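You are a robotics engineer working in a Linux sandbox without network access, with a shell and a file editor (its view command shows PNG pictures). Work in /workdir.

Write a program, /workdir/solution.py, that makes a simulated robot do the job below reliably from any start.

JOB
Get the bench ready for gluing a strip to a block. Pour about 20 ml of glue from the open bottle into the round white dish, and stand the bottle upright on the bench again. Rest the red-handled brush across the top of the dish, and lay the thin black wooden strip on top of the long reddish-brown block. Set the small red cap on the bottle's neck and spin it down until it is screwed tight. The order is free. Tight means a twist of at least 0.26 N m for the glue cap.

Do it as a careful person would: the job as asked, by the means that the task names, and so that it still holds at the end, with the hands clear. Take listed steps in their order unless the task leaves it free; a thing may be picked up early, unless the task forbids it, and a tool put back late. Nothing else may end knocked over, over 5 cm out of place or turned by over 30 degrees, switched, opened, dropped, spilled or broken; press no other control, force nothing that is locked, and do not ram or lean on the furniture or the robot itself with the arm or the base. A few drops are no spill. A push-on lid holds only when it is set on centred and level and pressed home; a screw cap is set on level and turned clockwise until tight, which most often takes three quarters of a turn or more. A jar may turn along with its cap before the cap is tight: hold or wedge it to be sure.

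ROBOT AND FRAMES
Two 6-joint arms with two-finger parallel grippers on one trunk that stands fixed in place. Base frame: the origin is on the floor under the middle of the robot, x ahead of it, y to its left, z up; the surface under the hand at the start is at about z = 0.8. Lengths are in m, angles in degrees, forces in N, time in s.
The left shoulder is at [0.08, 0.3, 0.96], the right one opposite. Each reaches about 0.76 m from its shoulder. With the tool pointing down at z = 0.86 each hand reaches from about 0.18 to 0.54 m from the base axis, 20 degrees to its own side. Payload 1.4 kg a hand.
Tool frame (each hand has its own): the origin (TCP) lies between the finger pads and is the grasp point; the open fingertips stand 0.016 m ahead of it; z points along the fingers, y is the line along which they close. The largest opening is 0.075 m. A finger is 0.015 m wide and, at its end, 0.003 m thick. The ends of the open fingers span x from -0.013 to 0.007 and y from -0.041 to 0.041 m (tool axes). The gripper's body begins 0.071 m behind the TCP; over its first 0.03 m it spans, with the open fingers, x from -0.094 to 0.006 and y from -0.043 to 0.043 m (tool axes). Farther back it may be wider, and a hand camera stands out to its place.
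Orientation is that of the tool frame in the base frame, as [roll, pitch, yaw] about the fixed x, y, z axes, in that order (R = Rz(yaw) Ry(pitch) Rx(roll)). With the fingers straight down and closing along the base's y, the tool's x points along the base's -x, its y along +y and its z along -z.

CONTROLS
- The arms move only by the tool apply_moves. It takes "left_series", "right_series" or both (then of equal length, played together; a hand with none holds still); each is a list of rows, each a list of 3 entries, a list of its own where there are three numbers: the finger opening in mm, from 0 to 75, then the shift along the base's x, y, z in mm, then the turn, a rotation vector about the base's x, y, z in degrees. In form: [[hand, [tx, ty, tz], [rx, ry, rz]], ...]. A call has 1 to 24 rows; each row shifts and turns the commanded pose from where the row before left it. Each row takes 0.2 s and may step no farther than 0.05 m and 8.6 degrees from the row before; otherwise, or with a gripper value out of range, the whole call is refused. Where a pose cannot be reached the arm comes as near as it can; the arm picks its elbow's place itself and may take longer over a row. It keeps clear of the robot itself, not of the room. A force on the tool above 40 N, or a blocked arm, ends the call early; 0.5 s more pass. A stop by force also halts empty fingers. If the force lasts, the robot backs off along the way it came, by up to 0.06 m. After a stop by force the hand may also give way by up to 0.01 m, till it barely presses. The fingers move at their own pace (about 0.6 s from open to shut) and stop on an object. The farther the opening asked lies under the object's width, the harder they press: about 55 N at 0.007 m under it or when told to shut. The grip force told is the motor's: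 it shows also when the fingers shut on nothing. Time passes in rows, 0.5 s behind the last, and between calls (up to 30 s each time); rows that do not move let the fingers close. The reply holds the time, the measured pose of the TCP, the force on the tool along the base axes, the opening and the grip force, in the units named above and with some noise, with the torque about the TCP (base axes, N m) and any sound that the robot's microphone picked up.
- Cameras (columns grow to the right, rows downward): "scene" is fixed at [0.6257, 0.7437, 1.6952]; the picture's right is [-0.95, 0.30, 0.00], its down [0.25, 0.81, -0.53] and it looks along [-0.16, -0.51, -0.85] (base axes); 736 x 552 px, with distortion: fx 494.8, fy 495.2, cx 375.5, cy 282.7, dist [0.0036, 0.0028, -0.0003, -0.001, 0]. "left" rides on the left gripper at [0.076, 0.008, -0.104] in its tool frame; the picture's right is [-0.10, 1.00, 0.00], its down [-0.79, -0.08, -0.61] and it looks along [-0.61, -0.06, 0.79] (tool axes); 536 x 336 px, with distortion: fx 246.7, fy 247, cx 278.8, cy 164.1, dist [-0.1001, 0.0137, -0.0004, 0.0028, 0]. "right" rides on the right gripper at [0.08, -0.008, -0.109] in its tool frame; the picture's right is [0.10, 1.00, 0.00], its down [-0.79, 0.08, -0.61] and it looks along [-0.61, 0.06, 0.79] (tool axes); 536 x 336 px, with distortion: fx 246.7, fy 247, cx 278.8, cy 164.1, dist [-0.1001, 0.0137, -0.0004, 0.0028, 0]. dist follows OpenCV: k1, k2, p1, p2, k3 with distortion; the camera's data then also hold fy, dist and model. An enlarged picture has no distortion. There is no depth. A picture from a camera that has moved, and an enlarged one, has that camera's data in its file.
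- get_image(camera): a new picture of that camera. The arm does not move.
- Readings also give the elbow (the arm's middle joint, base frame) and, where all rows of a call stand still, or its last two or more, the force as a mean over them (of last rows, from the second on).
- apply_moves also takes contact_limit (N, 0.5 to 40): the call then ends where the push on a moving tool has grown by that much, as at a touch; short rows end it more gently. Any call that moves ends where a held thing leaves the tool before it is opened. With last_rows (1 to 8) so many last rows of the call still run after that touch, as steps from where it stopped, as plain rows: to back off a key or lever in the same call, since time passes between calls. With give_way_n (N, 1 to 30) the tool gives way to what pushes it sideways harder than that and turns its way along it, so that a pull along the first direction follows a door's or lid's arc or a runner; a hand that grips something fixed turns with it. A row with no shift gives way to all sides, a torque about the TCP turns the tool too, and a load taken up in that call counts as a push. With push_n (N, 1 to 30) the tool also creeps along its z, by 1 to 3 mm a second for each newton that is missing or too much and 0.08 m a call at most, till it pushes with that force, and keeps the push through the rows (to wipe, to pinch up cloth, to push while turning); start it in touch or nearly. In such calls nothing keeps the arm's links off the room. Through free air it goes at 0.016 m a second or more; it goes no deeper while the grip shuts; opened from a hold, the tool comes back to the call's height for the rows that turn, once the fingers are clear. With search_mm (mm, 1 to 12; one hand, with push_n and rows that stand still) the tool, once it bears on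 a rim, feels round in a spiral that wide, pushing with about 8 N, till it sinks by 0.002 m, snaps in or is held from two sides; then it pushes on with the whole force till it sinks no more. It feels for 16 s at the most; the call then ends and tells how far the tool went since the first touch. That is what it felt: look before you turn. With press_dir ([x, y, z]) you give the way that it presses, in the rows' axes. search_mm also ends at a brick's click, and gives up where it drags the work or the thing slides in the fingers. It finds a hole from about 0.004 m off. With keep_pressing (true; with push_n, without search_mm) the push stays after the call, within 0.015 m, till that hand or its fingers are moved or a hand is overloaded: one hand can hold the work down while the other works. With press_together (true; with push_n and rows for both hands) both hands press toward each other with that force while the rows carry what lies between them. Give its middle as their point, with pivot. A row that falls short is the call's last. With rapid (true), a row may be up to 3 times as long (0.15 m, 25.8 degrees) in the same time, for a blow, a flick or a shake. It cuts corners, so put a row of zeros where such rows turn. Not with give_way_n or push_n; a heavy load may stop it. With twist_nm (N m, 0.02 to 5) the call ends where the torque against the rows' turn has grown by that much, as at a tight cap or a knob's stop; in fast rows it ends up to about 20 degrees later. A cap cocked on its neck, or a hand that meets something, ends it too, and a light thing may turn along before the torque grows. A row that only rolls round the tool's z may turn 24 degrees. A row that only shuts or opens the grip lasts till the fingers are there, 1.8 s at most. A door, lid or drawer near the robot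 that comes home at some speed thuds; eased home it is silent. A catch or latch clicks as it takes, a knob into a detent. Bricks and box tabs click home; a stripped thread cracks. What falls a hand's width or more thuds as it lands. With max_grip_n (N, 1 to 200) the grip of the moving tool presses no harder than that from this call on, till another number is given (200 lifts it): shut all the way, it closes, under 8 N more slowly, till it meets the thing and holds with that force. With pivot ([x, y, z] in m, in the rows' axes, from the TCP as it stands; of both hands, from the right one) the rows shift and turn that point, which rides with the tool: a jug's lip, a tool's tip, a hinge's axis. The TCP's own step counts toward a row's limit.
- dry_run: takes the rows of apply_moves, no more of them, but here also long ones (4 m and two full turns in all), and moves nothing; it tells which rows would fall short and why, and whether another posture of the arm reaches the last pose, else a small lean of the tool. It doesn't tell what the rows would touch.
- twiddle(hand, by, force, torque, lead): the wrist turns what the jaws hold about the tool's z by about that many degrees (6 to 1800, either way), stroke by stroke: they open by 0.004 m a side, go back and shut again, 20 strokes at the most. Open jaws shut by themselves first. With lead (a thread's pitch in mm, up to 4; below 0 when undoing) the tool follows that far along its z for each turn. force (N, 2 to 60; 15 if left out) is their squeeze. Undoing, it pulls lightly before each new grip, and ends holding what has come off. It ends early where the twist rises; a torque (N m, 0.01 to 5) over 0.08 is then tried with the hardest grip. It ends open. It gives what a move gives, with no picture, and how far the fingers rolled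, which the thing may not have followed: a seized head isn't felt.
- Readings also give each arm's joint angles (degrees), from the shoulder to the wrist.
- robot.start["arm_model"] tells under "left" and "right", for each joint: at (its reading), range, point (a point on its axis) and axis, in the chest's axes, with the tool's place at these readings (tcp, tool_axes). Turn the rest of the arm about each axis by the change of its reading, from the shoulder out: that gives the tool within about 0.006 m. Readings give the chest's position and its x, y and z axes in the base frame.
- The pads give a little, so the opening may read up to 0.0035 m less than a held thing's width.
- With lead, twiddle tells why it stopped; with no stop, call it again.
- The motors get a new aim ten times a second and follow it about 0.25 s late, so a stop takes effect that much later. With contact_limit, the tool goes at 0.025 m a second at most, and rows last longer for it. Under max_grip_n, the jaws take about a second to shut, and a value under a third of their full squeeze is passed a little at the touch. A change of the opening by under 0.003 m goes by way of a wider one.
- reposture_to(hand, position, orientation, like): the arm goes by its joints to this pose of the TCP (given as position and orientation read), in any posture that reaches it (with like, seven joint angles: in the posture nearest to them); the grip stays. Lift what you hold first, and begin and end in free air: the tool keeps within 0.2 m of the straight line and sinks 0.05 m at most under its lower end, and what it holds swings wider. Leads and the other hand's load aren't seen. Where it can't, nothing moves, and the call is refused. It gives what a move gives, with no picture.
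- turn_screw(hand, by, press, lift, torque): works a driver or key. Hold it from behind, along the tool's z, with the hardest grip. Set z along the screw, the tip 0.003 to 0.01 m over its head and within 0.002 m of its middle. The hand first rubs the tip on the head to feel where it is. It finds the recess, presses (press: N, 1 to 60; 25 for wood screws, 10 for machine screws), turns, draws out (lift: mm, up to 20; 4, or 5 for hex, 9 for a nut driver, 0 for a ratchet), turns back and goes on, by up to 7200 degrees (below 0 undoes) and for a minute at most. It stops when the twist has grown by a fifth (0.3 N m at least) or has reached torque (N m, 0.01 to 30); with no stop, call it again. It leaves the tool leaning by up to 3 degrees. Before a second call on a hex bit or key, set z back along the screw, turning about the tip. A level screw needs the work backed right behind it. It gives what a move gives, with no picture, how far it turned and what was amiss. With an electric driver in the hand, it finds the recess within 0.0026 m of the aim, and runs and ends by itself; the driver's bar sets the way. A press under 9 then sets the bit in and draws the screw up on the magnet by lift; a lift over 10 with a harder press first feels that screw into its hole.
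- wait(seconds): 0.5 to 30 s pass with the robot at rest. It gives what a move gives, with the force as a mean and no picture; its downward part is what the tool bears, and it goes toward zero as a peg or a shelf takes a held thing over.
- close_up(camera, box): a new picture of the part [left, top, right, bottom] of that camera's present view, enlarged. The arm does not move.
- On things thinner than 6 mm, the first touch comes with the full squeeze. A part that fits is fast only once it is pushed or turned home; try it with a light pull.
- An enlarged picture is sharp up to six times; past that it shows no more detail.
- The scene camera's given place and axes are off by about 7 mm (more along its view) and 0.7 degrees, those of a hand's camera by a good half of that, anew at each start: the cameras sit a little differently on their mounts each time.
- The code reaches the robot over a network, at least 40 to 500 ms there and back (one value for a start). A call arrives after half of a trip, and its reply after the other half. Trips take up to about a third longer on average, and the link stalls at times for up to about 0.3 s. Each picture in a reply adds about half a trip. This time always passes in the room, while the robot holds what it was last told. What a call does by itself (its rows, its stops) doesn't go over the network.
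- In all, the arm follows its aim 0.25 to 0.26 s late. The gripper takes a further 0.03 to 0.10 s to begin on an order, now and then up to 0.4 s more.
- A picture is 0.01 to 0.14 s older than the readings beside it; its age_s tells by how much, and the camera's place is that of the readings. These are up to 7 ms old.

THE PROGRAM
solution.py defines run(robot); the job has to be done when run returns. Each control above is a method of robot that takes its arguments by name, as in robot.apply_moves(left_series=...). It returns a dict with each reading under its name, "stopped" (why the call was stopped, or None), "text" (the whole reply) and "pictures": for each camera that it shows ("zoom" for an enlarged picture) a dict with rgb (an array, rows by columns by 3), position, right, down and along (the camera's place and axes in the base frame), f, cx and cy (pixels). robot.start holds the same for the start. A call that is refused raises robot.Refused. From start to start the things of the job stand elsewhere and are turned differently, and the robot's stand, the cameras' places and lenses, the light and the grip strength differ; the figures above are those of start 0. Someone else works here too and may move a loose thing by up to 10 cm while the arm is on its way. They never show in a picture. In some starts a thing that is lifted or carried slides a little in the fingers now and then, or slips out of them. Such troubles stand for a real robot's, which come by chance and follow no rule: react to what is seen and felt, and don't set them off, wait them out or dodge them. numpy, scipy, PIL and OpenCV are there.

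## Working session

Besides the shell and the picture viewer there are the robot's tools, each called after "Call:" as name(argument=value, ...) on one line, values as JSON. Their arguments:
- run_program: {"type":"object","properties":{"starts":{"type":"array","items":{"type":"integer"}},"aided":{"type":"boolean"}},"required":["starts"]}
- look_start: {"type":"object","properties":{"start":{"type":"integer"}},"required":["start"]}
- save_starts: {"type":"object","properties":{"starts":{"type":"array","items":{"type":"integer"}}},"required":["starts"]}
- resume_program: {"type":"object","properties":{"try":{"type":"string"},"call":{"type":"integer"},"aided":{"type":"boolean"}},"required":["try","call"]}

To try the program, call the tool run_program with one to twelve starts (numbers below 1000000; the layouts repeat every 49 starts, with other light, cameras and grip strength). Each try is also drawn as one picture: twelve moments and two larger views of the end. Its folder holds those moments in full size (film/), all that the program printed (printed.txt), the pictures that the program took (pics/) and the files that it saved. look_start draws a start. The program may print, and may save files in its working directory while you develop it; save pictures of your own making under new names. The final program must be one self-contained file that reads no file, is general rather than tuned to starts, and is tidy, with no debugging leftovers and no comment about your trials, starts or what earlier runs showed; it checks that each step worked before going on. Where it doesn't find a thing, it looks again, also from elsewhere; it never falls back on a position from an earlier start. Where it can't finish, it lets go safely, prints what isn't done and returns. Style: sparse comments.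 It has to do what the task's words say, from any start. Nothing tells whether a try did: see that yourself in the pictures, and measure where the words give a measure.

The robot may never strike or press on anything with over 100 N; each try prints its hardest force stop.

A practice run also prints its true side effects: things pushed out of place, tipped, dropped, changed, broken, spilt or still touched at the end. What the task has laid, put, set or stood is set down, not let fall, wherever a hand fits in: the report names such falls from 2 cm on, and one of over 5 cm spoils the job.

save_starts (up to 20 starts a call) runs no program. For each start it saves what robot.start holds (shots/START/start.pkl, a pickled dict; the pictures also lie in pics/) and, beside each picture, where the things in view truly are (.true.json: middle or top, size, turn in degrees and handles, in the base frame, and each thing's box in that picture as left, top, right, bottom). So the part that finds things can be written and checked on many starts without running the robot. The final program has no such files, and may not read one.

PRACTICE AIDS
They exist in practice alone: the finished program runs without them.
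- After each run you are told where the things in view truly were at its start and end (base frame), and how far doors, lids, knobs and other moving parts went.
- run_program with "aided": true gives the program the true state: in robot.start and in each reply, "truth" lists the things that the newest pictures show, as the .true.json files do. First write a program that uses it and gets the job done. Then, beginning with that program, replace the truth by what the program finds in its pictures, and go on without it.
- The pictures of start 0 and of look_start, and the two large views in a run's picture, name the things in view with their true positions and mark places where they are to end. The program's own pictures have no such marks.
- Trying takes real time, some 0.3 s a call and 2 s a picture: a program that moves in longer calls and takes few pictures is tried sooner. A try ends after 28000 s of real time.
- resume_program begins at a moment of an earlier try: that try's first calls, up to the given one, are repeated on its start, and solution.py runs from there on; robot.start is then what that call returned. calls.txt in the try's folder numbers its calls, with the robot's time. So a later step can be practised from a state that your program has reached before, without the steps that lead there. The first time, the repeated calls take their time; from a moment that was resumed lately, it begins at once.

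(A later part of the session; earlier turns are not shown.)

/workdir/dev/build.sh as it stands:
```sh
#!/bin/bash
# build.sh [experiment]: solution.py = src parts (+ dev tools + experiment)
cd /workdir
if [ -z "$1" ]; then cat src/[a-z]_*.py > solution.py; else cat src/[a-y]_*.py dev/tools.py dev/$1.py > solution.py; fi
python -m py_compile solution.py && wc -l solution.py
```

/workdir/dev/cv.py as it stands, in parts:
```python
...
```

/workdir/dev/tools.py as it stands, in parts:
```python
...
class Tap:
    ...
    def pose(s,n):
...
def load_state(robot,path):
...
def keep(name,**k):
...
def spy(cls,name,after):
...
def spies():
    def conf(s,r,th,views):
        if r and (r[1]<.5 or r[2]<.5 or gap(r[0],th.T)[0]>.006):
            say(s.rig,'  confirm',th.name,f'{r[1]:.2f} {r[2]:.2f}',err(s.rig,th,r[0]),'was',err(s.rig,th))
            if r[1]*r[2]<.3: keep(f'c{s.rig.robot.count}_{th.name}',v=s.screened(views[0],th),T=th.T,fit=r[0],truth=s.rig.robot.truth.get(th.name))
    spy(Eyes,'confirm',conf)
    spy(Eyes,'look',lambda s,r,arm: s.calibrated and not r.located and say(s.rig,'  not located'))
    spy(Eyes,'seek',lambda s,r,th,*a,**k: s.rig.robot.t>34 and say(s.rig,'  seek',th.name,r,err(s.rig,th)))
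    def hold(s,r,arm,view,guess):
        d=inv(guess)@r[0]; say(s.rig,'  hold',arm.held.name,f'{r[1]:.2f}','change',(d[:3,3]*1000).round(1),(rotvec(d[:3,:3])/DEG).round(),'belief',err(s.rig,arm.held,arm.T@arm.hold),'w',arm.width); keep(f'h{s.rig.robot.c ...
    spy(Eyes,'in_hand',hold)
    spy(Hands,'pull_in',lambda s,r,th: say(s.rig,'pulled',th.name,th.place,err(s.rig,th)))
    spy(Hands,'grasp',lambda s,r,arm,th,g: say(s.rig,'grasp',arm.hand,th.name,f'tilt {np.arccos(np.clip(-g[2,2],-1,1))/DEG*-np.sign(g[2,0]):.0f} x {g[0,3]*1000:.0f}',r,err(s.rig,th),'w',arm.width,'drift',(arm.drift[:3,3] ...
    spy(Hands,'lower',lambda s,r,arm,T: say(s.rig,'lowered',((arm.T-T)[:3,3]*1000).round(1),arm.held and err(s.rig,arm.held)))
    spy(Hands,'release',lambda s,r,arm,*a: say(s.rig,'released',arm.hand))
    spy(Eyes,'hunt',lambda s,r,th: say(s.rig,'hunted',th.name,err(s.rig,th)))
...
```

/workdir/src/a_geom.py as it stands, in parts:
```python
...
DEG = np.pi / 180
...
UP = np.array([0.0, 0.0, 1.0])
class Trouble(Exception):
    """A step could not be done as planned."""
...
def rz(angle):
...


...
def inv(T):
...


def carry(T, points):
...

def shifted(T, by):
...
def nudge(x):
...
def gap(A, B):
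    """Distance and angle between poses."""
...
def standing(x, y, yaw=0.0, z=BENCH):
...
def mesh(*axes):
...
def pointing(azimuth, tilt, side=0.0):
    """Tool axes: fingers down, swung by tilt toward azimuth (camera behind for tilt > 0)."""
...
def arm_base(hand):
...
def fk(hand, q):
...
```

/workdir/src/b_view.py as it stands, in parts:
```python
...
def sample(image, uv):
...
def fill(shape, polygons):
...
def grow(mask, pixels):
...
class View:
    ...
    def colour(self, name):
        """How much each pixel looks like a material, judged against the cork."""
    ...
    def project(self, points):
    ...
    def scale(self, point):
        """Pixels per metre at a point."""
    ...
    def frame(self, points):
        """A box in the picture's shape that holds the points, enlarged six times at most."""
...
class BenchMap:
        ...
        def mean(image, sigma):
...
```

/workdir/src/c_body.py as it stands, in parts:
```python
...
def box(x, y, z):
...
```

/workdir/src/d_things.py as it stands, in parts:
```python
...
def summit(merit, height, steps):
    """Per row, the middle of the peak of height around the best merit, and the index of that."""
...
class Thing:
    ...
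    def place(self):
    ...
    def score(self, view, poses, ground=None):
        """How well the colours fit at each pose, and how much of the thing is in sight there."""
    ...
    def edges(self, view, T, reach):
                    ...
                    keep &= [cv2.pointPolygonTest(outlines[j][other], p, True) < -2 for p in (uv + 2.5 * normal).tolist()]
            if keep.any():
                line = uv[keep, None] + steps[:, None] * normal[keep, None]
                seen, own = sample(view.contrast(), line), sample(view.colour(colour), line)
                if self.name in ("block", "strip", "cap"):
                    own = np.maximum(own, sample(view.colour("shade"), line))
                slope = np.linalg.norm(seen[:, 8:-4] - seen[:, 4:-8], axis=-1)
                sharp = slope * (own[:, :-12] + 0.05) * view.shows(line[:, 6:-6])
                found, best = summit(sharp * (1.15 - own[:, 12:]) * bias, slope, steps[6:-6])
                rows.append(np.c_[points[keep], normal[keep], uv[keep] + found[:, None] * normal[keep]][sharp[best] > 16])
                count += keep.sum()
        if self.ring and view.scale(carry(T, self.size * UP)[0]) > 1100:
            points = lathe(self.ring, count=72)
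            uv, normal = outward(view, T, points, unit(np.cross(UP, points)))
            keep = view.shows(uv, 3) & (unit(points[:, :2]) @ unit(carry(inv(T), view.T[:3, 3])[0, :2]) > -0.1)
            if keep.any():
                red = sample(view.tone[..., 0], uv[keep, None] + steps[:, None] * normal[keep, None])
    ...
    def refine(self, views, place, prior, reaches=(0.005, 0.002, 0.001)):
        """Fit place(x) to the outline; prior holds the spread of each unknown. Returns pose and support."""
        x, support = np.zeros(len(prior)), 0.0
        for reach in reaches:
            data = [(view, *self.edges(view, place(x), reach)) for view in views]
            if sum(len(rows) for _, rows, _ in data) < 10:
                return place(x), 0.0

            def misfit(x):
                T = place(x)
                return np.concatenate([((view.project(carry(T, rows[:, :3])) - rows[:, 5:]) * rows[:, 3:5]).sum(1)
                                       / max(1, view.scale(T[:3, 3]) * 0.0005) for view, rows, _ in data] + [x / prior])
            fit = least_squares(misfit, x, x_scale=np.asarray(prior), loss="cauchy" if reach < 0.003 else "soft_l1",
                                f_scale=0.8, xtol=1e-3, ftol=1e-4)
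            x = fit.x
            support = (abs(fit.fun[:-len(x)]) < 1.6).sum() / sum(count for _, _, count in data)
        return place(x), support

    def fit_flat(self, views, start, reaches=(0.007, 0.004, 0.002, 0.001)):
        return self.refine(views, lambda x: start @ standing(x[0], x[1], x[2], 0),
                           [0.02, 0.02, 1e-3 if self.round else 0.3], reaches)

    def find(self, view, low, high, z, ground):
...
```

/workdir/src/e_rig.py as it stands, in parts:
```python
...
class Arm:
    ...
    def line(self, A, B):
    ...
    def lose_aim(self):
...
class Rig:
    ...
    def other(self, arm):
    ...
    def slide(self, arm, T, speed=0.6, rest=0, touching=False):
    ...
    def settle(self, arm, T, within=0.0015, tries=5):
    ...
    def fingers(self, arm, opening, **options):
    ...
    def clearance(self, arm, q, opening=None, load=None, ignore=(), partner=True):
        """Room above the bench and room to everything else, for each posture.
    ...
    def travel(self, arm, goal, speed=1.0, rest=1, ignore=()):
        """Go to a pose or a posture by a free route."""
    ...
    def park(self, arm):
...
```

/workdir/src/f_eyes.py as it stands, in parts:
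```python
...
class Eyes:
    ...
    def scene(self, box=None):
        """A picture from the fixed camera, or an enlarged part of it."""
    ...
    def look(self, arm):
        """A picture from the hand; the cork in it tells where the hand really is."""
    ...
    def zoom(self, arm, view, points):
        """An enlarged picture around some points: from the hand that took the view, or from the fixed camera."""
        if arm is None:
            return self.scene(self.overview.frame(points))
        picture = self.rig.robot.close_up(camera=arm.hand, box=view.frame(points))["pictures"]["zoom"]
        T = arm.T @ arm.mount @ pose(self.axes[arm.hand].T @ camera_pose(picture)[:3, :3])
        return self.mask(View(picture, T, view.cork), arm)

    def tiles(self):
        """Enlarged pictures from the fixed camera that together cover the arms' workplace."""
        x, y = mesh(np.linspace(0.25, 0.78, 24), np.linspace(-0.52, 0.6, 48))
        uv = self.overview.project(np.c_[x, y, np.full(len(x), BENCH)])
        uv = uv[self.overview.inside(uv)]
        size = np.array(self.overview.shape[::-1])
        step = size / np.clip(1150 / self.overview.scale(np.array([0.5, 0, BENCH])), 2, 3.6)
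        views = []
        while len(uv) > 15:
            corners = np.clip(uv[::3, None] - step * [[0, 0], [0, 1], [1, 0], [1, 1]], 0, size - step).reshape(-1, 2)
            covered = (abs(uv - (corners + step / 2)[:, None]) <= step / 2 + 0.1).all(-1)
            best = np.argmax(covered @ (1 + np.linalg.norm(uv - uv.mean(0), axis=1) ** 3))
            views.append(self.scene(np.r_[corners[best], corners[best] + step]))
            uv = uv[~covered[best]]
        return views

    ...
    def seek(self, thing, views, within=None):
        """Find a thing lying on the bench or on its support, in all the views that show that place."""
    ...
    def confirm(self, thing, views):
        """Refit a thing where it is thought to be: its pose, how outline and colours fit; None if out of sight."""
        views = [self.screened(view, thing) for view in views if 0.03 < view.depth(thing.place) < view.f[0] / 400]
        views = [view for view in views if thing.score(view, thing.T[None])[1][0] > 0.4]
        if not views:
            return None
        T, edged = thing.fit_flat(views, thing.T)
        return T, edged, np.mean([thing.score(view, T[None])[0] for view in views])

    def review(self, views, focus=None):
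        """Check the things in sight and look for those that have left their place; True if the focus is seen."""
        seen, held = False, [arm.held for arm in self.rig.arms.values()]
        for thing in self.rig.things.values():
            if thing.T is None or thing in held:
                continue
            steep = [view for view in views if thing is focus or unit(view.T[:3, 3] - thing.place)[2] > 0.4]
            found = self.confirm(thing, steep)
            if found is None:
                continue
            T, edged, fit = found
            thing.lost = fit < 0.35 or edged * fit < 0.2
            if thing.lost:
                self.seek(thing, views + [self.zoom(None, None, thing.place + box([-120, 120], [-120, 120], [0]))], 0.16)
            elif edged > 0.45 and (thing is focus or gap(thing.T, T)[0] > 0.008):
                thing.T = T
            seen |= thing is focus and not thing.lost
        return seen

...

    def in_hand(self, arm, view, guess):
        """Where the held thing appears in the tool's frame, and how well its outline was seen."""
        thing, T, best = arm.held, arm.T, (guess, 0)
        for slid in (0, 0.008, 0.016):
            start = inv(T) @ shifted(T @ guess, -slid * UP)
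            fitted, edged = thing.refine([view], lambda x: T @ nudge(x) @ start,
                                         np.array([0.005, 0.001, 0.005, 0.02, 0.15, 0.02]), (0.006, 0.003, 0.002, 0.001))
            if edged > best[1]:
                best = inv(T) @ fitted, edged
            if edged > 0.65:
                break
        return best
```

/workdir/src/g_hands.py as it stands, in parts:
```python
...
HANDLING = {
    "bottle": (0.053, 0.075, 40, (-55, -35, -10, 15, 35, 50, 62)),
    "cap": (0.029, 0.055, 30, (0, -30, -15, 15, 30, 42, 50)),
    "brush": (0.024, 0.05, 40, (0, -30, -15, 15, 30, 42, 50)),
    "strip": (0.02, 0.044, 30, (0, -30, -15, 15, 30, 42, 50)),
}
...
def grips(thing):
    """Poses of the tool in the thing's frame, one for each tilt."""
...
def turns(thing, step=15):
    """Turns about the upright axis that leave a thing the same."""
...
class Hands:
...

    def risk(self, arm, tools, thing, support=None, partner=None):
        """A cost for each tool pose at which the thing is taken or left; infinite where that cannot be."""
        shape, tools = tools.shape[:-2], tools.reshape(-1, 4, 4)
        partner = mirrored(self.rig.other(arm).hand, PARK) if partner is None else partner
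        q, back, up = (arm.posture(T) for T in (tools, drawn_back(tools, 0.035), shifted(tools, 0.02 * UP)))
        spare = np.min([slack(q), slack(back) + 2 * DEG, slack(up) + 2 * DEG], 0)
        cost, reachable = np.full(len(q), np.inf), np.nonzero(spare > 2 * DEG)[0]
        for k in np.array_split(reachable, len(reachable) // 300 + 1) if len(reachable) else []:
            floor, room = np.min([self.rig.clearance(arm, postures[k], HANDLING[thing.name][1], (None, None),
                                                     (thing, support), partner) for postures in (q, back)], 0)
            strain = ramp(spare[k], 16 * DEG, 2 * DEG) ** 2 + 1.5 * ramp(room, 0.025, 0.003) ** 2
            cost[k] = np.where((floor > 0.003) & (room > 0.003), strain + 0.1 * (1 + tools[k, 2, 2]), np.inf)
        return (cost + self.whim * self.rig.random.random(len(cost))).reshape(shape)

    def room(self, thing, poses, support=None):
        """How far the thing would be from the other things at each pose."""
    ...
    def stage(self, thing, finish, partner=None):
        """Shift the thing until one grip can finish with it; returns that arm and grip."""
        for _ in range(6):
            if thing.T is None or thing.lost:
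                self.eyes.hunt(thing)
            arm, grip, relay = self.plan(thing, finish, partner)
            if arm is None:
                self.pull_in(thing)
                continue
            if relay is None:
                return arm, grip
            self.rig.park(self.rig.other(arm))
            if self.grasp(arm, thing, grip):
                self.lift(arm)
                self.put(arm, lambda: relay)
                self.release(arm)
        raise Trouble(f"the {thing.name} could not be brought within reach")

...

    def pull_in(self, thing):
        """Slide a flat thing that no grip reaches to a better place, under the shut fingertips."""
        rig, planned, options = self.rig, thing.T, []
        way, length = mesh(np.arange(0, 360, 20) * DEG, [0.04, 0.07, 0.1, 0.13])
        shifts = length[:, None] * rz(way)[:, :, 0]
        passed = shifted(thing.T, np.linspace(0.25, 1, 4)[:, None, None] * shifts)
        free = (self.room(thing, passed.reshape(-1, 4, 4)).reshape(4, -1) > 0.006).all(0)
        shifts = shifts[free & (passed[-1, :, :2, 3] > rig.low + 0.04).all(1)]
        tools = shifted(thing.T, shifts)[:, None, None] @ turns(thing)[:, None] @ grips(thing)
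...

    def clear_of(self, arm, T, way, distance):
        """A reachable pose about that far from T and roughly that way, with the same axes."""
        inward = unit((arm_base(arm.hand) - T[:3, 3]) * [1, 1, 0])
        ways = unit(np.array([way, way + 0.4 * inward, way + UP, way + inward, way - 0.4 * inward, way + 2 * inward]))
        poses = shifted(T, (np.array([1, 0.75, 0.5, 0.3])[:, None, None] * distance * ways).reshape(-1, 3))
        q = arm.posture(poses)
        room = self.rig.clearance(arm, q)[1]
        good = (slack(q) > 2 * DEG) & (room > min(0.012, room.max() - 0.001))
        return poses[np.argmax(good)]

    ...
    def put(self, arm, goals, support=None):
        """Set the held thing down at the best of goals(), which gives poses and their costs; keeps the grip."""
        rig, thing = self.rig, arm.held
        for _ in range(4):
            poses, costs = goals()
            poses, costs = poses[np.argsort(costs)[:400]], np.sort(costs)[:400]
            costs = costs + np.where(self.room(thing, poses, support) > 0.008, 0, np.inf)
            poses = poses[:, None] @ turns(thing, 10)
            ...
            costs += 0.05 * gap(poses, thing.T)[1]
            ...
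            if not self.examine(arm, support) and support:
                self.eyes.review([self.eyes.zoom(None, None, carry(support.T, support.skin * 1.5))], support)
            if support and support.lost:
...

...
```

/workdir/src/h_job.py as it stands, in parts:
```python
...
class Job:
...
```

```bash
cd /workdir/runs; for s in 5 1 11 33; do echo == $s; cut -c1-150 019_start$s/log.txt | head -22; done; echo; grep -v "hold\|release" 019_start14/log.txt | cut -c1-150 | tail -14; grep -A2 pulled 019_start0/log.txt
```

```text
== 5
[25 45s]   confirm brush 0.35 0.67 [0.4 0.  0. ] 0d lean 0/0 was [-4.1 -0.1  0. ] -0d lean 0/0
[27 47s]   confirm brush 0.29 0.53 [-0.4 -0.8  0. ] 0d lean 0/0 was [-4.1 -0.1  0. ] -0d lean 0/0
[28 47s]   seek brush False [-4.1 -0.1  0. ] -0d lean 0/0
[29 49s] grasp left brush tilt 50 x -3 False [-4.1 -0.1  0. ] -0d lean 0/0 w 0.0502 drift [ 0.3 -1.2  1.7]
[33 52s]   confirm cap 1.00 0.15 [1.2 0.2 0. ] lean 0/0 was [ 1.4 -0.   0. ] lean 0/0
[34 52s]   seek cap False [ 1.4 -0.   0. ] lean 0/0
[34 52s]   seek brush True [-1.7 -1.2  0. ] 0d lean 0/0
[34 52s] hunted brush [-1.7 -1.2  0. ] 0d lean 0/0
[39 59s]   confirm brush 0.35 0.67 [-4.8 -0.7  0. ] 0d lean 0/0 was [-4.  -1.2  0. ] 1d lean 0/0
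[41 61s]   confirm brush 0.27 0.53 [-2.1 -0.2  0. ] 0d lean 0/0 was [-4.  -1.2  0. ] 1d lean 0/0
[42 61s]   seek brush False [-4.  -1.2  0. ] 1d lean 0/0
[43 64s] grasp left brush tilt 50 x -3 False [-4.  -1.2  0. ] 1d lean 0/0 w 0.0502 drift [ 0.3 -1.   1.5]
[47 66s]   confirm cap 0.97 0.14 [1.2 0.2 0. ] lean 0/0 was [ 1.4 -0.   0. ] lean 0/0
[48 66s]   seek cap False [ 1.4 -0.   0. ] lean 0/0
[48 66s]   seek brush True [-2.1 -1.2  0. ] 0d lean 0/0
[48 66s] hunted brush [-2.1 -1.2  0. ] 0d lean 0/0
[53 74s]   confirm brush 0.35 0.53 [ 1.7 -0.6  0. ] 1d lean 0/0 was [-3.6 -1.   0. ] 1d lean 0/0
[54 74s]   seek brush False [-3.6 -1.   0. ] 1d lean 0/0
[55 76s] grasp left brush tilt 50 x -3 False [-3.6 -1.   0. ] 1d lean 0/0 w 0.0502 drift [0.  0.4 1.8]
[59 78s]   confirm cap 0.97 0.14 [1.2 0.2 0. ] lean 0/0 was [ 1.4 -0.   0. ] lean 0/0
[60 78s]   seek cap False [ 1.4 -0.   0. ] lean 0/0
[60 78s]   seek brush True [-1.7 -1.1  0. ] 0d lean 0/0
== 1
[33 59s]   hold brush 0.94 change [-3.8  0.   2.7] [-1.  1. -0.] belief [-0.7 -1.8  0. ] 1d lean 0/0 w 0.0246
[33 59s] grasp left brush tilt 15 x 3 True [-0.7 -1.8  0. ] 1d lean 0/0 w 0.0246 drift [ 2.8 -3.3 -0.5]
[36 63s]   hold brush 0.93 change [-0.3  0.1 -0.2] [-0. -0.  0.] belief [-0.4 -1.6  0.4] 1d lean 0/0 w 0.0246
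[38 68s]   hold brush 0.70 change [  7.6  -1.9 -10.9] [ 0. -6.  1.] belief [-1.  -2.6 -0.4] 0d lean 0/0 w 0.0246
[42 75s] lowered [ 0.7  0.2 -6.9] [  3.8   3.2 -11.9] 2d lean 0/5
[46 79s]   confirm brush 0.95 1.02 [-1.5 -2.5  0. ] -0d lean 0/0 was [3.4 2.7 0. ] 2d lean 0/0
[46 79s] released left
[53 94s]   confirm brush 0.31 0.51 [-0.7 -0.5  0. ] -1d lean 0/0 was [-3.3 -5.   0. ] -0d lean 0/0
[54 94s]   seek brush False [-3.3 -5.   0. ] -0d lean 0/0
[55 96s] grasp right brush tilt 50 x -3 False [-3.3 -5.   0. ] -0d lean 0/0 w 0.0503 drift [ 4.3 -3.4  1.3]
[59 103s]   confirm cap 0.97 0.21 [0.5 0.6 0. ] lean 0/0 was [0.6 0.2 0. ] lean 0/0
[60 103s]   seek cap True [0.5 0.4 0. ] lean 0/0
[60 103s]   seek brush True [-1.3 -3.6  0. ] -1d lean 0/0
[60 103s] hunted brush [-1.3 -3.6  0. ] -1d lean 0/0
[66 115s]   confirm brush 0.32 0.45 [-0.3  0.2  0. ] -1d lean 0/0 was [-3.6 -5.6  0. ] -1d lean 0/0
[67 115s]   seek brush False [-3.6 -5.6  0. ] -1d lean 0/0
[68 117s] grasp right brush tilt 50 x -3 False [-3.6 -5.6  0. ] -1d lean 0/0 w 0.0503 drift [ 4.1 -3.5  1.3]
[72 124s]   confirm cap 1.00 0.16 [0.5 0.6 0. ] lean 0/0 was [0.5 0.4 0. ] lean 0/0
[73 124s]   seek cap True [0.5 0.4 0. ] lean 0/0
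[73 124s]   seek brush True [-1.1 -3.3  0. ] -1d lean 0/0
[73 124s] hunted brush [-1.1 -3.3  0. ] -1d lean 0/0
[79 136s]   confirm brush 0.37 0.53 [-1.4 -1.3  0. ] -1d lean 0/0 was [-3.7 -5.6  0. ] -0d lean 0/0
== 11
[27 48s] lowered [ 0.8  0.  -0.5] None
[32 59s]   confirm brush 0.00 0.02 [-132.     2.8    0. ] -2d lean 0/0 was [-132.     2.8    0. ] -2d lean 0/0
[33 59s]   seek brush True [-0.  3.  0.] -0d lean 0/0
[33 59s] pulled brush [0.74 0.34 0.8 ] [-0.  3.  0.] -0d lean 0/0
[39 68s] lowered [ 2.4  0.8 -1.8] None
[44 79s]   confirm brush 0.00 0.02 [-132.5    2.3    0. ] -2d lean 0/0 was [-132.5    2.3    0. ] -2d lean 0/0
[45 79s]   seek brush True [-0.5  3.1  0. ] -0d lean 0/0
[45 79s] pulled brush [0.74 0.34 0.8 ] [-0.5  3.1  0. ] -0d lean 0/0
[51 89s] lowered [ 2.1  0.5 -1.3] None
[56 100s]   confirm brush 0.00 0.02 [-132.     2.2    0. ] -2d lean 0/0 was [-132.     2.2    0. ] -2d lean 0/0
[57 100s]   seek brush True [-0.4  3.3  0. ] -0d lean 0/0
[57 100s] pulled brush [0.74 0.34 0.8 ] [-0.4  3.3  0. ] -0d lean 0/0
[64 110s] lowered [1.9 0.1 4.4] None
[69 121s]   confirm brush 0.00 0.02 [-127.5    1.4    0. ] -2d lean 0/0 was [-127.5    1.4    0. ] -2d lean 0/0
[70 121s]   seek brush True [-0.   3.2  0. ] -0d lean 0/0
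[70 121s] pulled brush [0.74 0.34 0.8 ] [-0.   3.2  0. ] -0d lean 0/0
[76 131s] lowered [ 4.2 -0.2 -0.5] None
[81 142s]   confirm brush 0.00 0.02 [-130.3    2.8    0. ] -2d lean 0/0 was [-130.3    2.8    0. ] -2d lean 0/0
[82 142s]   seek brush True [0.4 3.2 0. ] -0d lean 0/0
[82 142s] pulled brush [0.74 0.34 0.8 ] [0.4 3.2 0. ] -0d lean 0/0
[89 153s] lowered [ 1.4  0.2 -1.7] None
[94 164s]   confirm brush 0.00 0.02 [-134.     0.1    0. ] -0d lean 0/0 was [-134.     0.1    0. ] -0d lean 0/0
== 33
[27 48s] lowered [ 2.2 -0.3 -1.5] None
[31 54s]   confirm brush 0.62 1.02 [ 2.2 -3.3  0. ] 1d lean 0/0 was [-13.4  -3.2   0. ] -2d lean 0/0
[31 54s] pulled brush [0.68 0.32 0.8 ] [ 2.2 -3.3  0. ] 1d lean 0/0
[36 61s]   confirm brush 0.49 0.28 [-2.7  5.   0. ] -0d lean 0/0 was [ 3.9 -3.1  0. ] -0d lean 0/0
[37 61s]   seek brush False [ 3.9 -3.1  0. ] -0d lean 0/0
[38 63s] grasp left brush tilt 50 x 15 False [ 3.9 -3.1  0. ] -0d lean 0/0 w 0.05 drift [ 1.5 -0.9  0.4]
[43 67s]   seek brush True [ 2.6 -1.5  0. ] -0d lean 0/0
[43 67s] hunted brush [ 2.6 -1.5  0. ] -0d lean 0/0
[48 76s]   confirm brush 0.61 0.28 [-2.7  5.5  0. ] 1d lean 0/0 was [ 3.  -2.8  0. ] 0d lean 0/0
[49 76s]   seek brush False [ 3.  -2.8  0. ] 0d lean 0/0
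[50 77s] grasp left brush tilt 50 x 15 False [ 3.  -2.8  0. ] 0d lean 0/0 w 0.05 drift [ 1.5 -0.1  0.3]
[55 82s]   seek brush True [ 2.6 -1.5  0. ] -0d lean 0/0
[55 82s] hunted brush [ 2.6 -1.5  0. ] -0d lean 0/0
[60 90s]   confirm brush 0.60 0.28 [-2.5  4.5  0. ] -0d lean 0/0 was [ 3.4 -3.2  0. ] 0d lean 0/0
[61 90s]   seek brush False [ 3.4 -3.2  0. ] 0d lean 0/0
[62 92s] grasp left brush tilt 50 x 15 False [ 3.4 -3.2  0. ] 0d lean 0/0 w 0.05 drift [ 1.5 -0.3  0.4]
[67 96s]   seek brush True [ 2.5 -1.4  0. ] -0d lean 0/0
[67 96s] hunted brush [ 2.5 -1.4  0. ] -0d lean 0/0
[72 104s]   confirm brush 0.52 0.28 [-3.1  5.4  0. ] 0d lean 0/0 was [ 3.9 -3.9  0. ] -0d lean 0/0
[73 104s]   seek brush False [ 3.9 -3.9  0. ] -0d lean 0/0
[74 106s] grasp left brush tilt 50 x 15 False [ 3.9 -3.9  0. ] -0d lean 0/0 w 0.05 drift [ 1.3 -0.4  0.3]
[79 110s]   seek brush True [ 2.6 -1.5  0. ] -0d lean 0/0

[71 116s] lowered [2.9 1.8 4.3] [ 3.2 -1.4  2.4] -1d lean 1/3
[75 122s]   confirm brush 0.64 0.35 [ 0.  -1.4  1. ] 0d lean 0/3 was [2.1 1.  1. ] -1d lean 0/3
[76 122s]   seek brush False [2.1 1.  1. ] -1d lean 0/3
[76 122s] DONE rest_brush
[79 128s]   confirm strip 0.49 1.02 [1.6 0.3 0.5] -0d lean 0/22 was [ 4.6 -2.4  0.5] -1d lean 0/22
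[83 132s]   confirm strip 0.47 1.02 [ 2.4 -1.4  0.5] -0d lean 0/22 was [ 0.8 -1.4  0.5] 2d lean 0/22
[87 137s]   confirm strip 0.43 1.02 [ 3.  -0.5 -0.5] -1d lean 0/25 was [ 2.5 -1.4 -0.5] -0d lean 0/25
[87 137s] grasp right strip tilt 15 x -3 True [ 2.5 -1.4 -0.5] -0d lean 0/25 w 0.0199 drift [ 6.1 -3.2  2.6]
[91 144s]   confirm block 0.56 0.62 [60.  35.2  0. ] 1d lean 0/0 was [ 2.3 -0.5  0. ] 0d lean 0/0
[93 148s]   confirm block 0.40 0.59 [119.4  71.1   0. ] 1d lean 0/0 was [60.  35.2  0. ] 1d lean 0/0
[95 151s] lowered [ 0.7 -0.   4.8] [ 0.7 -0.8  0.3] 1d lean 0/25
[99 155s]   confirm block 0.44 0.27 [114.6  68.    0. ] 0d lean 0/0 was [60.  35.2  0. ] 1d lean 0/0
[100 155s]   seek block True [ 1.6 -0.6  0. ] 0d lean 0/0
[100 155s] DONE lay_strip
[33 59s] pulled brush [0.53 0.54 0.8 ] [-1.   3.2  0. ] -0d lean 0/0
[39 69s] lowered [-0.9 -1.  -1.6] None
[43 75s] pulled brush [0.5  0.55 0.8 ] [-1.   2.3  0. ] -0d lean 0/0
[55 94s]   hold brush 0.71 change [-0.4  1.4 -0.5] [ 6. -1. -0.] belief [-0.7  2.4  0. ] 0d lean 0/1 w 0.0244
[55 94s] grasp left brush tilt 30 x 12 True [-0.7  2.4  0. ] 0d lean 0/1 w 0.0244 drift [ 5.7 -1.5 -2.4]
```

```bash
cd /workdir/dev; ls ../runs/019_start14/*.pkl | xargs -n1 basename | tr '\n' ' '; python cv.py 2 019_start1:h38_brush 019_start14:c93_block 019_start33:c36_brush 019_start14:h89_strip 2>&1 | tail -1; sed -n 25,33p ../runs/019_start11/calls.txt | cut -c1-260
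```

```text
c62_brush.pkl c75_brush.pkl c93_block.pkl c99_block.pkl h31_brush.pkl h34_brush.pkl h36_brush.pkl h62_brush.pkl h65_brush.pkl h68_brush.pkl h87_strip.pkl h89_strip.pkl h91_strip.pkl h93_strip.pkl state_survey.pkl 25 45.4 s apply_moves
26 46.4 s apply_moves
27 47.7 s apply_moves
28 48.8 s apply_moves
29 52.6 s apply_moves
30 56.6 s apply_moves
31 58.7 s apply_moves
32 58.8 s get_image
33 59.1 s close_up
```

View /tmp/v.png

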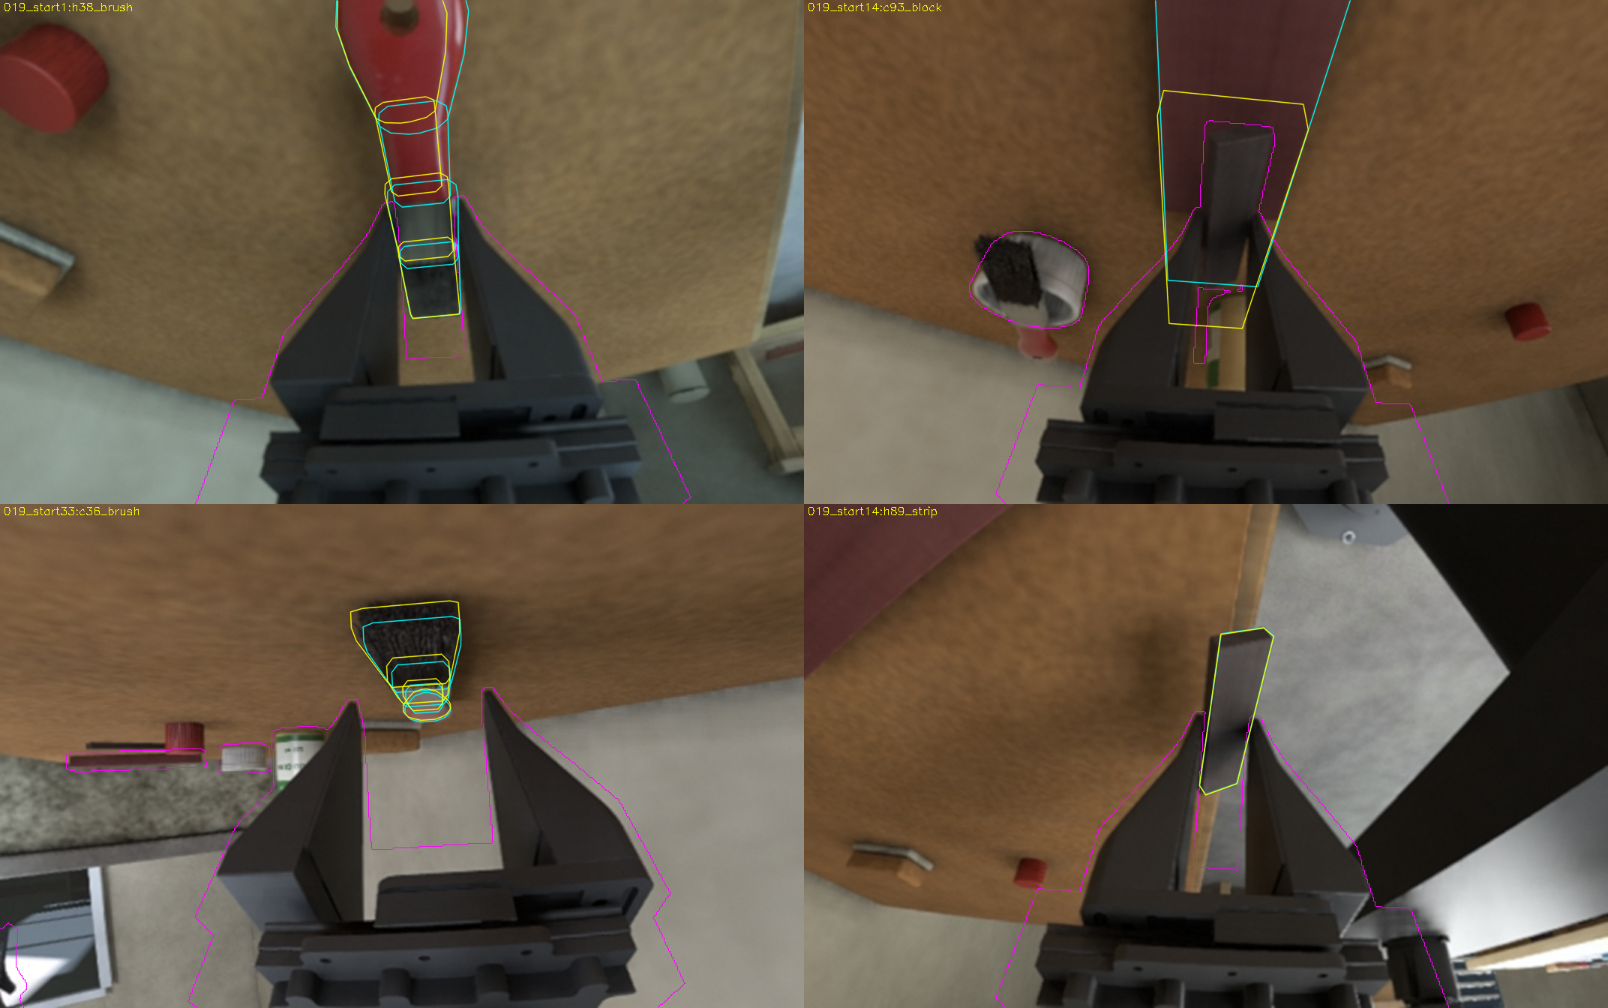

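```bash
cd /workdir; python - <<'E'
p='src/d_things.py'; s=open(p).read()
s=s.replace('''                found, best = summit(sharp * (1.15 - own[:, 12:]) * bias, slope, steps[6:-6])''','''                beyond = (1.15 - own[:, 12:]) * (1 + sample(view.colour("cork"), line[:, 12:]))
                found, best = summit(sharp * beyond * bias, slope, steps[6:-6])''')
a=s.index('            def misfit(x):\n                T = place(x)'); b=s.index('        return place(x), support')
s=s[:a]+'''            depths = [view.depth(carry(place(x), rows[:, :3])) * max(1, view.scale(place(x)[:3, 3]) * 0.0005) for view, rows, _ in data]
            firm = np.sqrt(max(sum(map(len, depths)) / 30, 1)) / np.asarray(prior)

            def misfit(x):
                errors = []
                for (view, rows, _), depth in zip(data, depths):
                    points = carry(place(x), rows[:, :3])
                    errors.append(((view.project(points) - rows[:, 5:]) * rows[:, 3:5]).sum(1) * view.depth(points) / depth)
                return np.concatenate(errors + [x * firm])
            fit = least_squares(misfit, x, x_scale=np.asarray(prior), loss="cauchy" if reach < 0.003 else "soft_l1",
                                f_scale=0.8, xtol=1e-3, ftol=1e-4)
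            x = fit.x
            support = (abs(fit.fun[:-len(x)]) < 1.6).sum() / sum(count for _, _, count in data)
'''+s[b:]
s=s.replace('''    def fit_flat(self, views, start, reaches=(0.007, 0.004, 0.002, 0.001)):
        return self.refine(views, lambda x: start @ standing(x[0], x[1], x[2], 0),
                           [0.02, 0.02, 1e-3 if self.round else 0.3], reaches)
''','''    def fit_flat(self, views, start, reaches=(0.007, 0.004, 0.002, 0.001), spread=0.02):
        return self.refine(views, lambda x: start @ standing(x[0], x[1], x[2], 0),
                           [spread, spread, 1e-3 if self.round else 15 * spread], reaches)

    def bare(self, view, T):
        """The share of its outline that shows only the surface it should lie on."""
        parts = [fill(view.shape, [view.project(carry(T, part))]) * (1 if colour else -9) for colour, part in self.parts]
        inside = grow(np.sum(parts, 0, dtype=int) > 0, -1 - 0.0005 * view.scale(T[:3, 3])) & ~view.hidden
        under = np.maximum(view.colour("cork"), view.colour("maroon") * (self.support is not None and not self.support.round))
        return under[inside].mean() if inside.any() else 0.0
''')
s=s.replace("fill(view.shape, [view.project(carry(T, part))]) * (1 if colour else -9)","fill(view.shape, [view.project(carry(T, part))]).astype(int) * (1 if colour else -9)").replace("np.sum(parts, 0, dtype=int)","np.sum(parts, 0)")
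open(p,'w').write(s)

p='src/f_eyes.py'; s=open(p).read()
s=s.replace('''its pose, how outline and colours fit; None if out of sight."""''','''its pose and how outline, colours and cover agree, or None."""''')
s=s.replace('''        T, edged = thing.fit_flat(views, thing.T)
        return T, edged, np.mean([thing.score(view, T[None])[0] for view in views])''','''        T, edged = thing.fit_flat(views, thing.T, spread=0.005)
        return T, edged, *np.mean([(thing.score(view, T[None])[0][0], thing.bare(view, T)) for view in views], 0)''')
s=s.replace('''            T, edged, fit = found
            thing.lost = fit < 0.35 or edged * fit < 0.2
''','''            T, edged, fit, bare = found
            thing.lost = bare > (0.5 if thing.name == "felt" else 0.2) or edged + fit < 0.6
''')
s=s.replace('''            elif edged > 0.45 and (thing is focus or gap(thing.T, T)[0] > 0.008):''','''            elif edged > 0.45 and (thing is focus or edged > 0.6 and gap(thing.T, T)[0] > 0.008):''')
a=s.index('    def in_hand(')
s=s[:a]+'''    def in_hand(self, arm, view, guess):
        """Where the held thing appears in the tool's frame, and how well its outline was seen."""
        thing, T = arm.held, arm.T

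        def fit(start, reaches):
            fitted, edged = thing.refine([view], lambda x: T @ nudge(x) @ start,
                                         np.array([0.005, 0.001, 0.005, 0.02, 0.15, 0.02]), reaches)
            return inv(T) @ fitted, edged

        best = fit(guess, (0.0015, 0.001))
        if best[1] < 0.8:
            moved = max((fit(inv(T) @ shifted(T @ guess, -slid * UP), (0.006, 0.003, 0.002, 0.001)) for slid in (0, 0.008, 0.016)),
                        key=lambda found: found[1])
            best = moved if moved[1] > best[1] + 0.12 else best
        return best
'''
open(p,'w').write(s)

p='dev/tools.py'; s=open(p).read()
s=s.replace("(r[1]<.5 or r[2]<.5 or gap","(r[1]<.5 or r[2]<.4 or r[3]>.1 or gap").replace("f'{r[1]:.2f} {r[2]:.2f}'","f'{r[1]:.2f} {r[2]:.2f} bare {r[3]:.2f}'").replace("if r[1]*r[2]<.3:","if r[1]+r[2]<.7 or r[3]>.15:")
open(p,'w').write(s)
E
cat > dev/x10.py <<'E'
def run(robot):
    spies(); rig,eyes=load_state(robot,'/workdir/runs/019_start11/state_survey.pkl'); tap=rig.robot; job=Job(rig,eyes)
    for a in rig.arms.values(): a.lose_aim()
    L=rig.arms['left']
    def pl(s,r,paths,*a,**k):
        print(tap.count,(L.T[:3,3]*1000).round(1),'tilt',round(np.arccos(-L.T[2,2])/DEG),'aim-read',((L.aim-fk('left',L.reading))[:3,3]*1000).round(1),tap.last['left_ft_force'],tap.truth['brush']['centre'])
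        if L.T[2,3]<.84: v=eyes.look(L); keep(f'd{tap.count}_brush',v=v,T=job.brush.T); print('   look',(L.T[:3,3]*1000).round(1),v.located)
    spy(Rig,'play',pl)
    job.hands.pull_in(job.brush)
E
dev/build.sh x10
```

```text
1678 solution.py
```

Call:
resume_program(try="019_start11", call=19, aided=true)

```text
start 11: the program ran to its end; ended at 52 s after 16 calls; force stops 0; side effects: none; picture: runs/020_start11/film.png
truly, at the start (base frame, m): glue bottle middle [0.654, 0.099, 0.857], turned 96.0 degrees; glue dish middle [0.705, -0.041, 0.817], turned -46.0 degrees; cork-faced assembly bench top [0.64, 0.07, 0.8], turned -180.0 degrees; glue brush middle [0.743, 0.335, 0.808], turned -67.0 degrees; ebony strip middle [0.61, -0.003, 0.803], turned -60.0 degrees; mahogany block middle [0.645, -0.24, 0.809], turned -86.0 degrees; glue cap middle [0.631, 0.17, 0.812], turned -180.0 degrees; felt buffing block middle [0.801, 0.19, 0.815], turned -180.0 degrees
truly, at the end (base frame, m): glue bottle middle [0.654, 0.099, 0.857], turned 96.0 degrees; glue dish middle [0.705, -0.041, 0.817], turned -46.0 degrees; cork-faced assembly bench top [0.64, 0.07, 0.8], turned -180.0 degrees; glue brush middle [0.743, 0.335, 0.808], turned -67.0 degrees; ebony strip middle [0.61, -0.003, 0.803], turned -60.0 degrees; mahogany block middle [0.645, -0.24, 0.809], turned -86.0 degrees; glue cap middle [0.631, 0.17, 0.812], turned -180.0 degrees; felt buffing block middle [0.801, 0.19, 0.815], turned -180.0 degrees
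20 [455.5 254.1 985.4] tilt 15 aim-read [ 1.6 -0.8  1.8] [-1.2, 0.0, -0.7] [0.743, 0.335, 0.808]
22 [731.2 336.9 865.4] tilt 51 aim-read [ 3.7  0.6 -4.6] [-8.3, -1.3, 0.8] [0.743, 0.335, 0.808]
24 [731.7 337.8 835.4] tilt 52 aim-read [ 0.7  1.4 -8.2] [3.9, -0.4, 2.9] [0.743, 0.335, 0.808]
   look [732.  337.2 835.7] True
26 [733.2 336.9 830. ] tilt 52 aim-read [ -0.8   0.  -11.7] [0.7, 0.5, 2.2] [0.743, 0.335, 0.808]
   look [733.3 337.9 829.8] True
28 [734.8 337.4 828.1] tilt 53 aim-read [ -2.3  -1.5 -15.9] [1.8, 0.2, 2.3] [0.743, 0.335, 0.808]
   look [734.8 337.9 828.4] True
31 [601.2 337.5 819. ] tilt 52 aim-read [3.4 0.3 8.5] [4.5, -0.9, -1.8] [0.743, 0.335, 0.808]
   look [601.9 336.6 818.1] True
33 [602.1 336.3 877.5] tilt 52 aim-read [ 4.5  0.2 10.6] [-0.7, -0.8, -2.0] [0.743, 0.335, 0.808]
```

```bash
cd /workdir; python - <<'E'
p='src/g_hands.py'; s=open(p).read()
a=s.index('    def pull_in('); b=s.index('    def clear_of(')
s=s[:a]+'''    def rake(self, thing):
        """Slide a flat thing that no grip reaches to a better place with the shut fingers."""
        rig, planned, options = self.rig, thing.T, []
        along, push = mesh(np.array([-0.38, -0.2, 0, 0.2, 0.38]) * thing.size[0], [-0.08, -0.05, -0.03, 0.03, 0.05, 0.08])
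        gyration = thing.size[0] ** 2 / 12
        moved = np.linspace(0.25, 1, 4)[:, None] * push * gyration / (gyration + along ** 2)
        passed = thing.T @ standing(0, moved, moved * along / gyration, 0)
        free = (self.room(thing, passed.reshape(-1, 4, 4)).reshape(4, -1) > 0.006).all(0)
        free &= (passed[-1, :, :2, 3] > rig.low + 0.04).all(1)
        tools = passed[-1, :, None, None] @ turns(thing)[:, None] @ grips(thing)
        after = np.min([self.risk(arm, tools, thing).min((1, 2)) for arm in self.arms], 0)
        azimuth, tilt, roll = mesh(np.arange(0, 360, 15) * DEG, np.array([0, 25, 40, 48, 55]) * DEG, np.arange(-60, 61, 30) * DEG)
        R = pointing(azimuth, tilt) @ rz(roll)
        tips = R @ box([-7, 7], [-4, 4], [16]).T
        shut = pose(R, 0.002 * UP - tips[np.arange(len(R)), :, np.argmin(tips[:, 2], 1)])
        behind = -np.sign(push) * (thing.size[1] / 2 + thing.size[2] + 0.004)
        starts, ends = (shifted(shut, carry(thing.T, np.c_[along, y, 0 * y])[:, None])
                        for y in (behind, push - np.sign(push) * thing.size[1] / 2))
        for arm in self.arms:
            distance = np.linalg.norm(passed[-1, :, :3, 3] - arm_base(arm.hand), axis=1)
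            costs = self.risk(arm, starts, None, opening=0.002) + self.risk(arm, ends, thing, opening=0.002) + 0.2 * abs(roll)
            costs += np.where(free, np.minimum(after, 30 * distance) + 3 * abs(push), np.inf)[:, None]
            k = np.unravel_index(np.argmin(costs), costs.shape)
            options.append((costs[k], arm, starts[k], ends[k], passed[-1, k[0]]))
        cost, arm, start, end, result = min(options, key=lambda option: option[0])
        if cost == np.inf:
            raise Trouble(f"the {thing.name} is out of reach")
        rig.park(rig.other(arm))
        rig.fingers(arm, 0.002)
        rig.travel(arm, self.clear_of(arm, start, UP, 0.04), rest=2)
        if self.eyes.review([self.eyes.look(arm)], thing) and gap(planned, thing.T)[0] < 0.01:
            rig.slide(arm, start, 0.25, rest=1)
            rig.settle(arm, start, tries=2)
            rig.slide(arm, end, 0.2, touching=True)
            thing.T, thing.lost = result, True
            rig.slide(arm, self.clear_of(arm, arm.T, UP, 0.07), 0.4, rest=2)
            self.eyes.seek(thing, [self.eyes.look(arm), self.eyes.around(thing)], 0.12)

'''+s[b:]
s=s.replace("self.pull_in(thing)","self.rake(thing)")
s=s.replace("def risk(self, arm, tools, thing, support=None, partner=None):","def risk(self, arm, tools, thing, support=None, partner=None, opening=None):")
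s=s.replace("self.rig.clearance(arm, postures[k], HANDLING[thing.name][1], (None, None),","self.rig.clearance(arm, postures[k], opening or HANDLING[thing.name][1], (None, None),")
s=s.replace("self.eyes.review([self.eyes.zoom(None, None, carry(support.T, support.skin * 1.5))], support)","self.eyes.review([self.eyes.around(support)], support)")
open(p,'w').write(s)
p='src/f_eyes.py'; s=open(p).read()
s=s.replace("views + [self.zoom(None, None, thing.place + box([-120, 120], [-120, 120], [0]))]","views + [self.around(thing)]")
s=s.replace('''        """An enlarged picture around some points: from the hand that took the view, or from the fixed camera."""
        if arm is None:
            return self.scene(self.overview.frame(points))
''','''        """An enlarged picture around some points from the hand that took the view."""
''')
s=s.replace('''    def tiles(self):''','''    def around(self, thing, reach=130):
        """An enlarged picture of a thing's surroundings from the fixed camera."""
        return self.scene(self.overview.frame(thing.place + box([-reach, reach], [-reach, reach], [0, 60])))

    def tiles(self):''')
open(p,'w').write(s)
p='dev/tools.py'; s=open(p).read()
s=s.replace("'pull_in'","'rake'")
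open(p,'w').write(s)
E
dev/build.sh x9
```

```text
1680 solution.py
```

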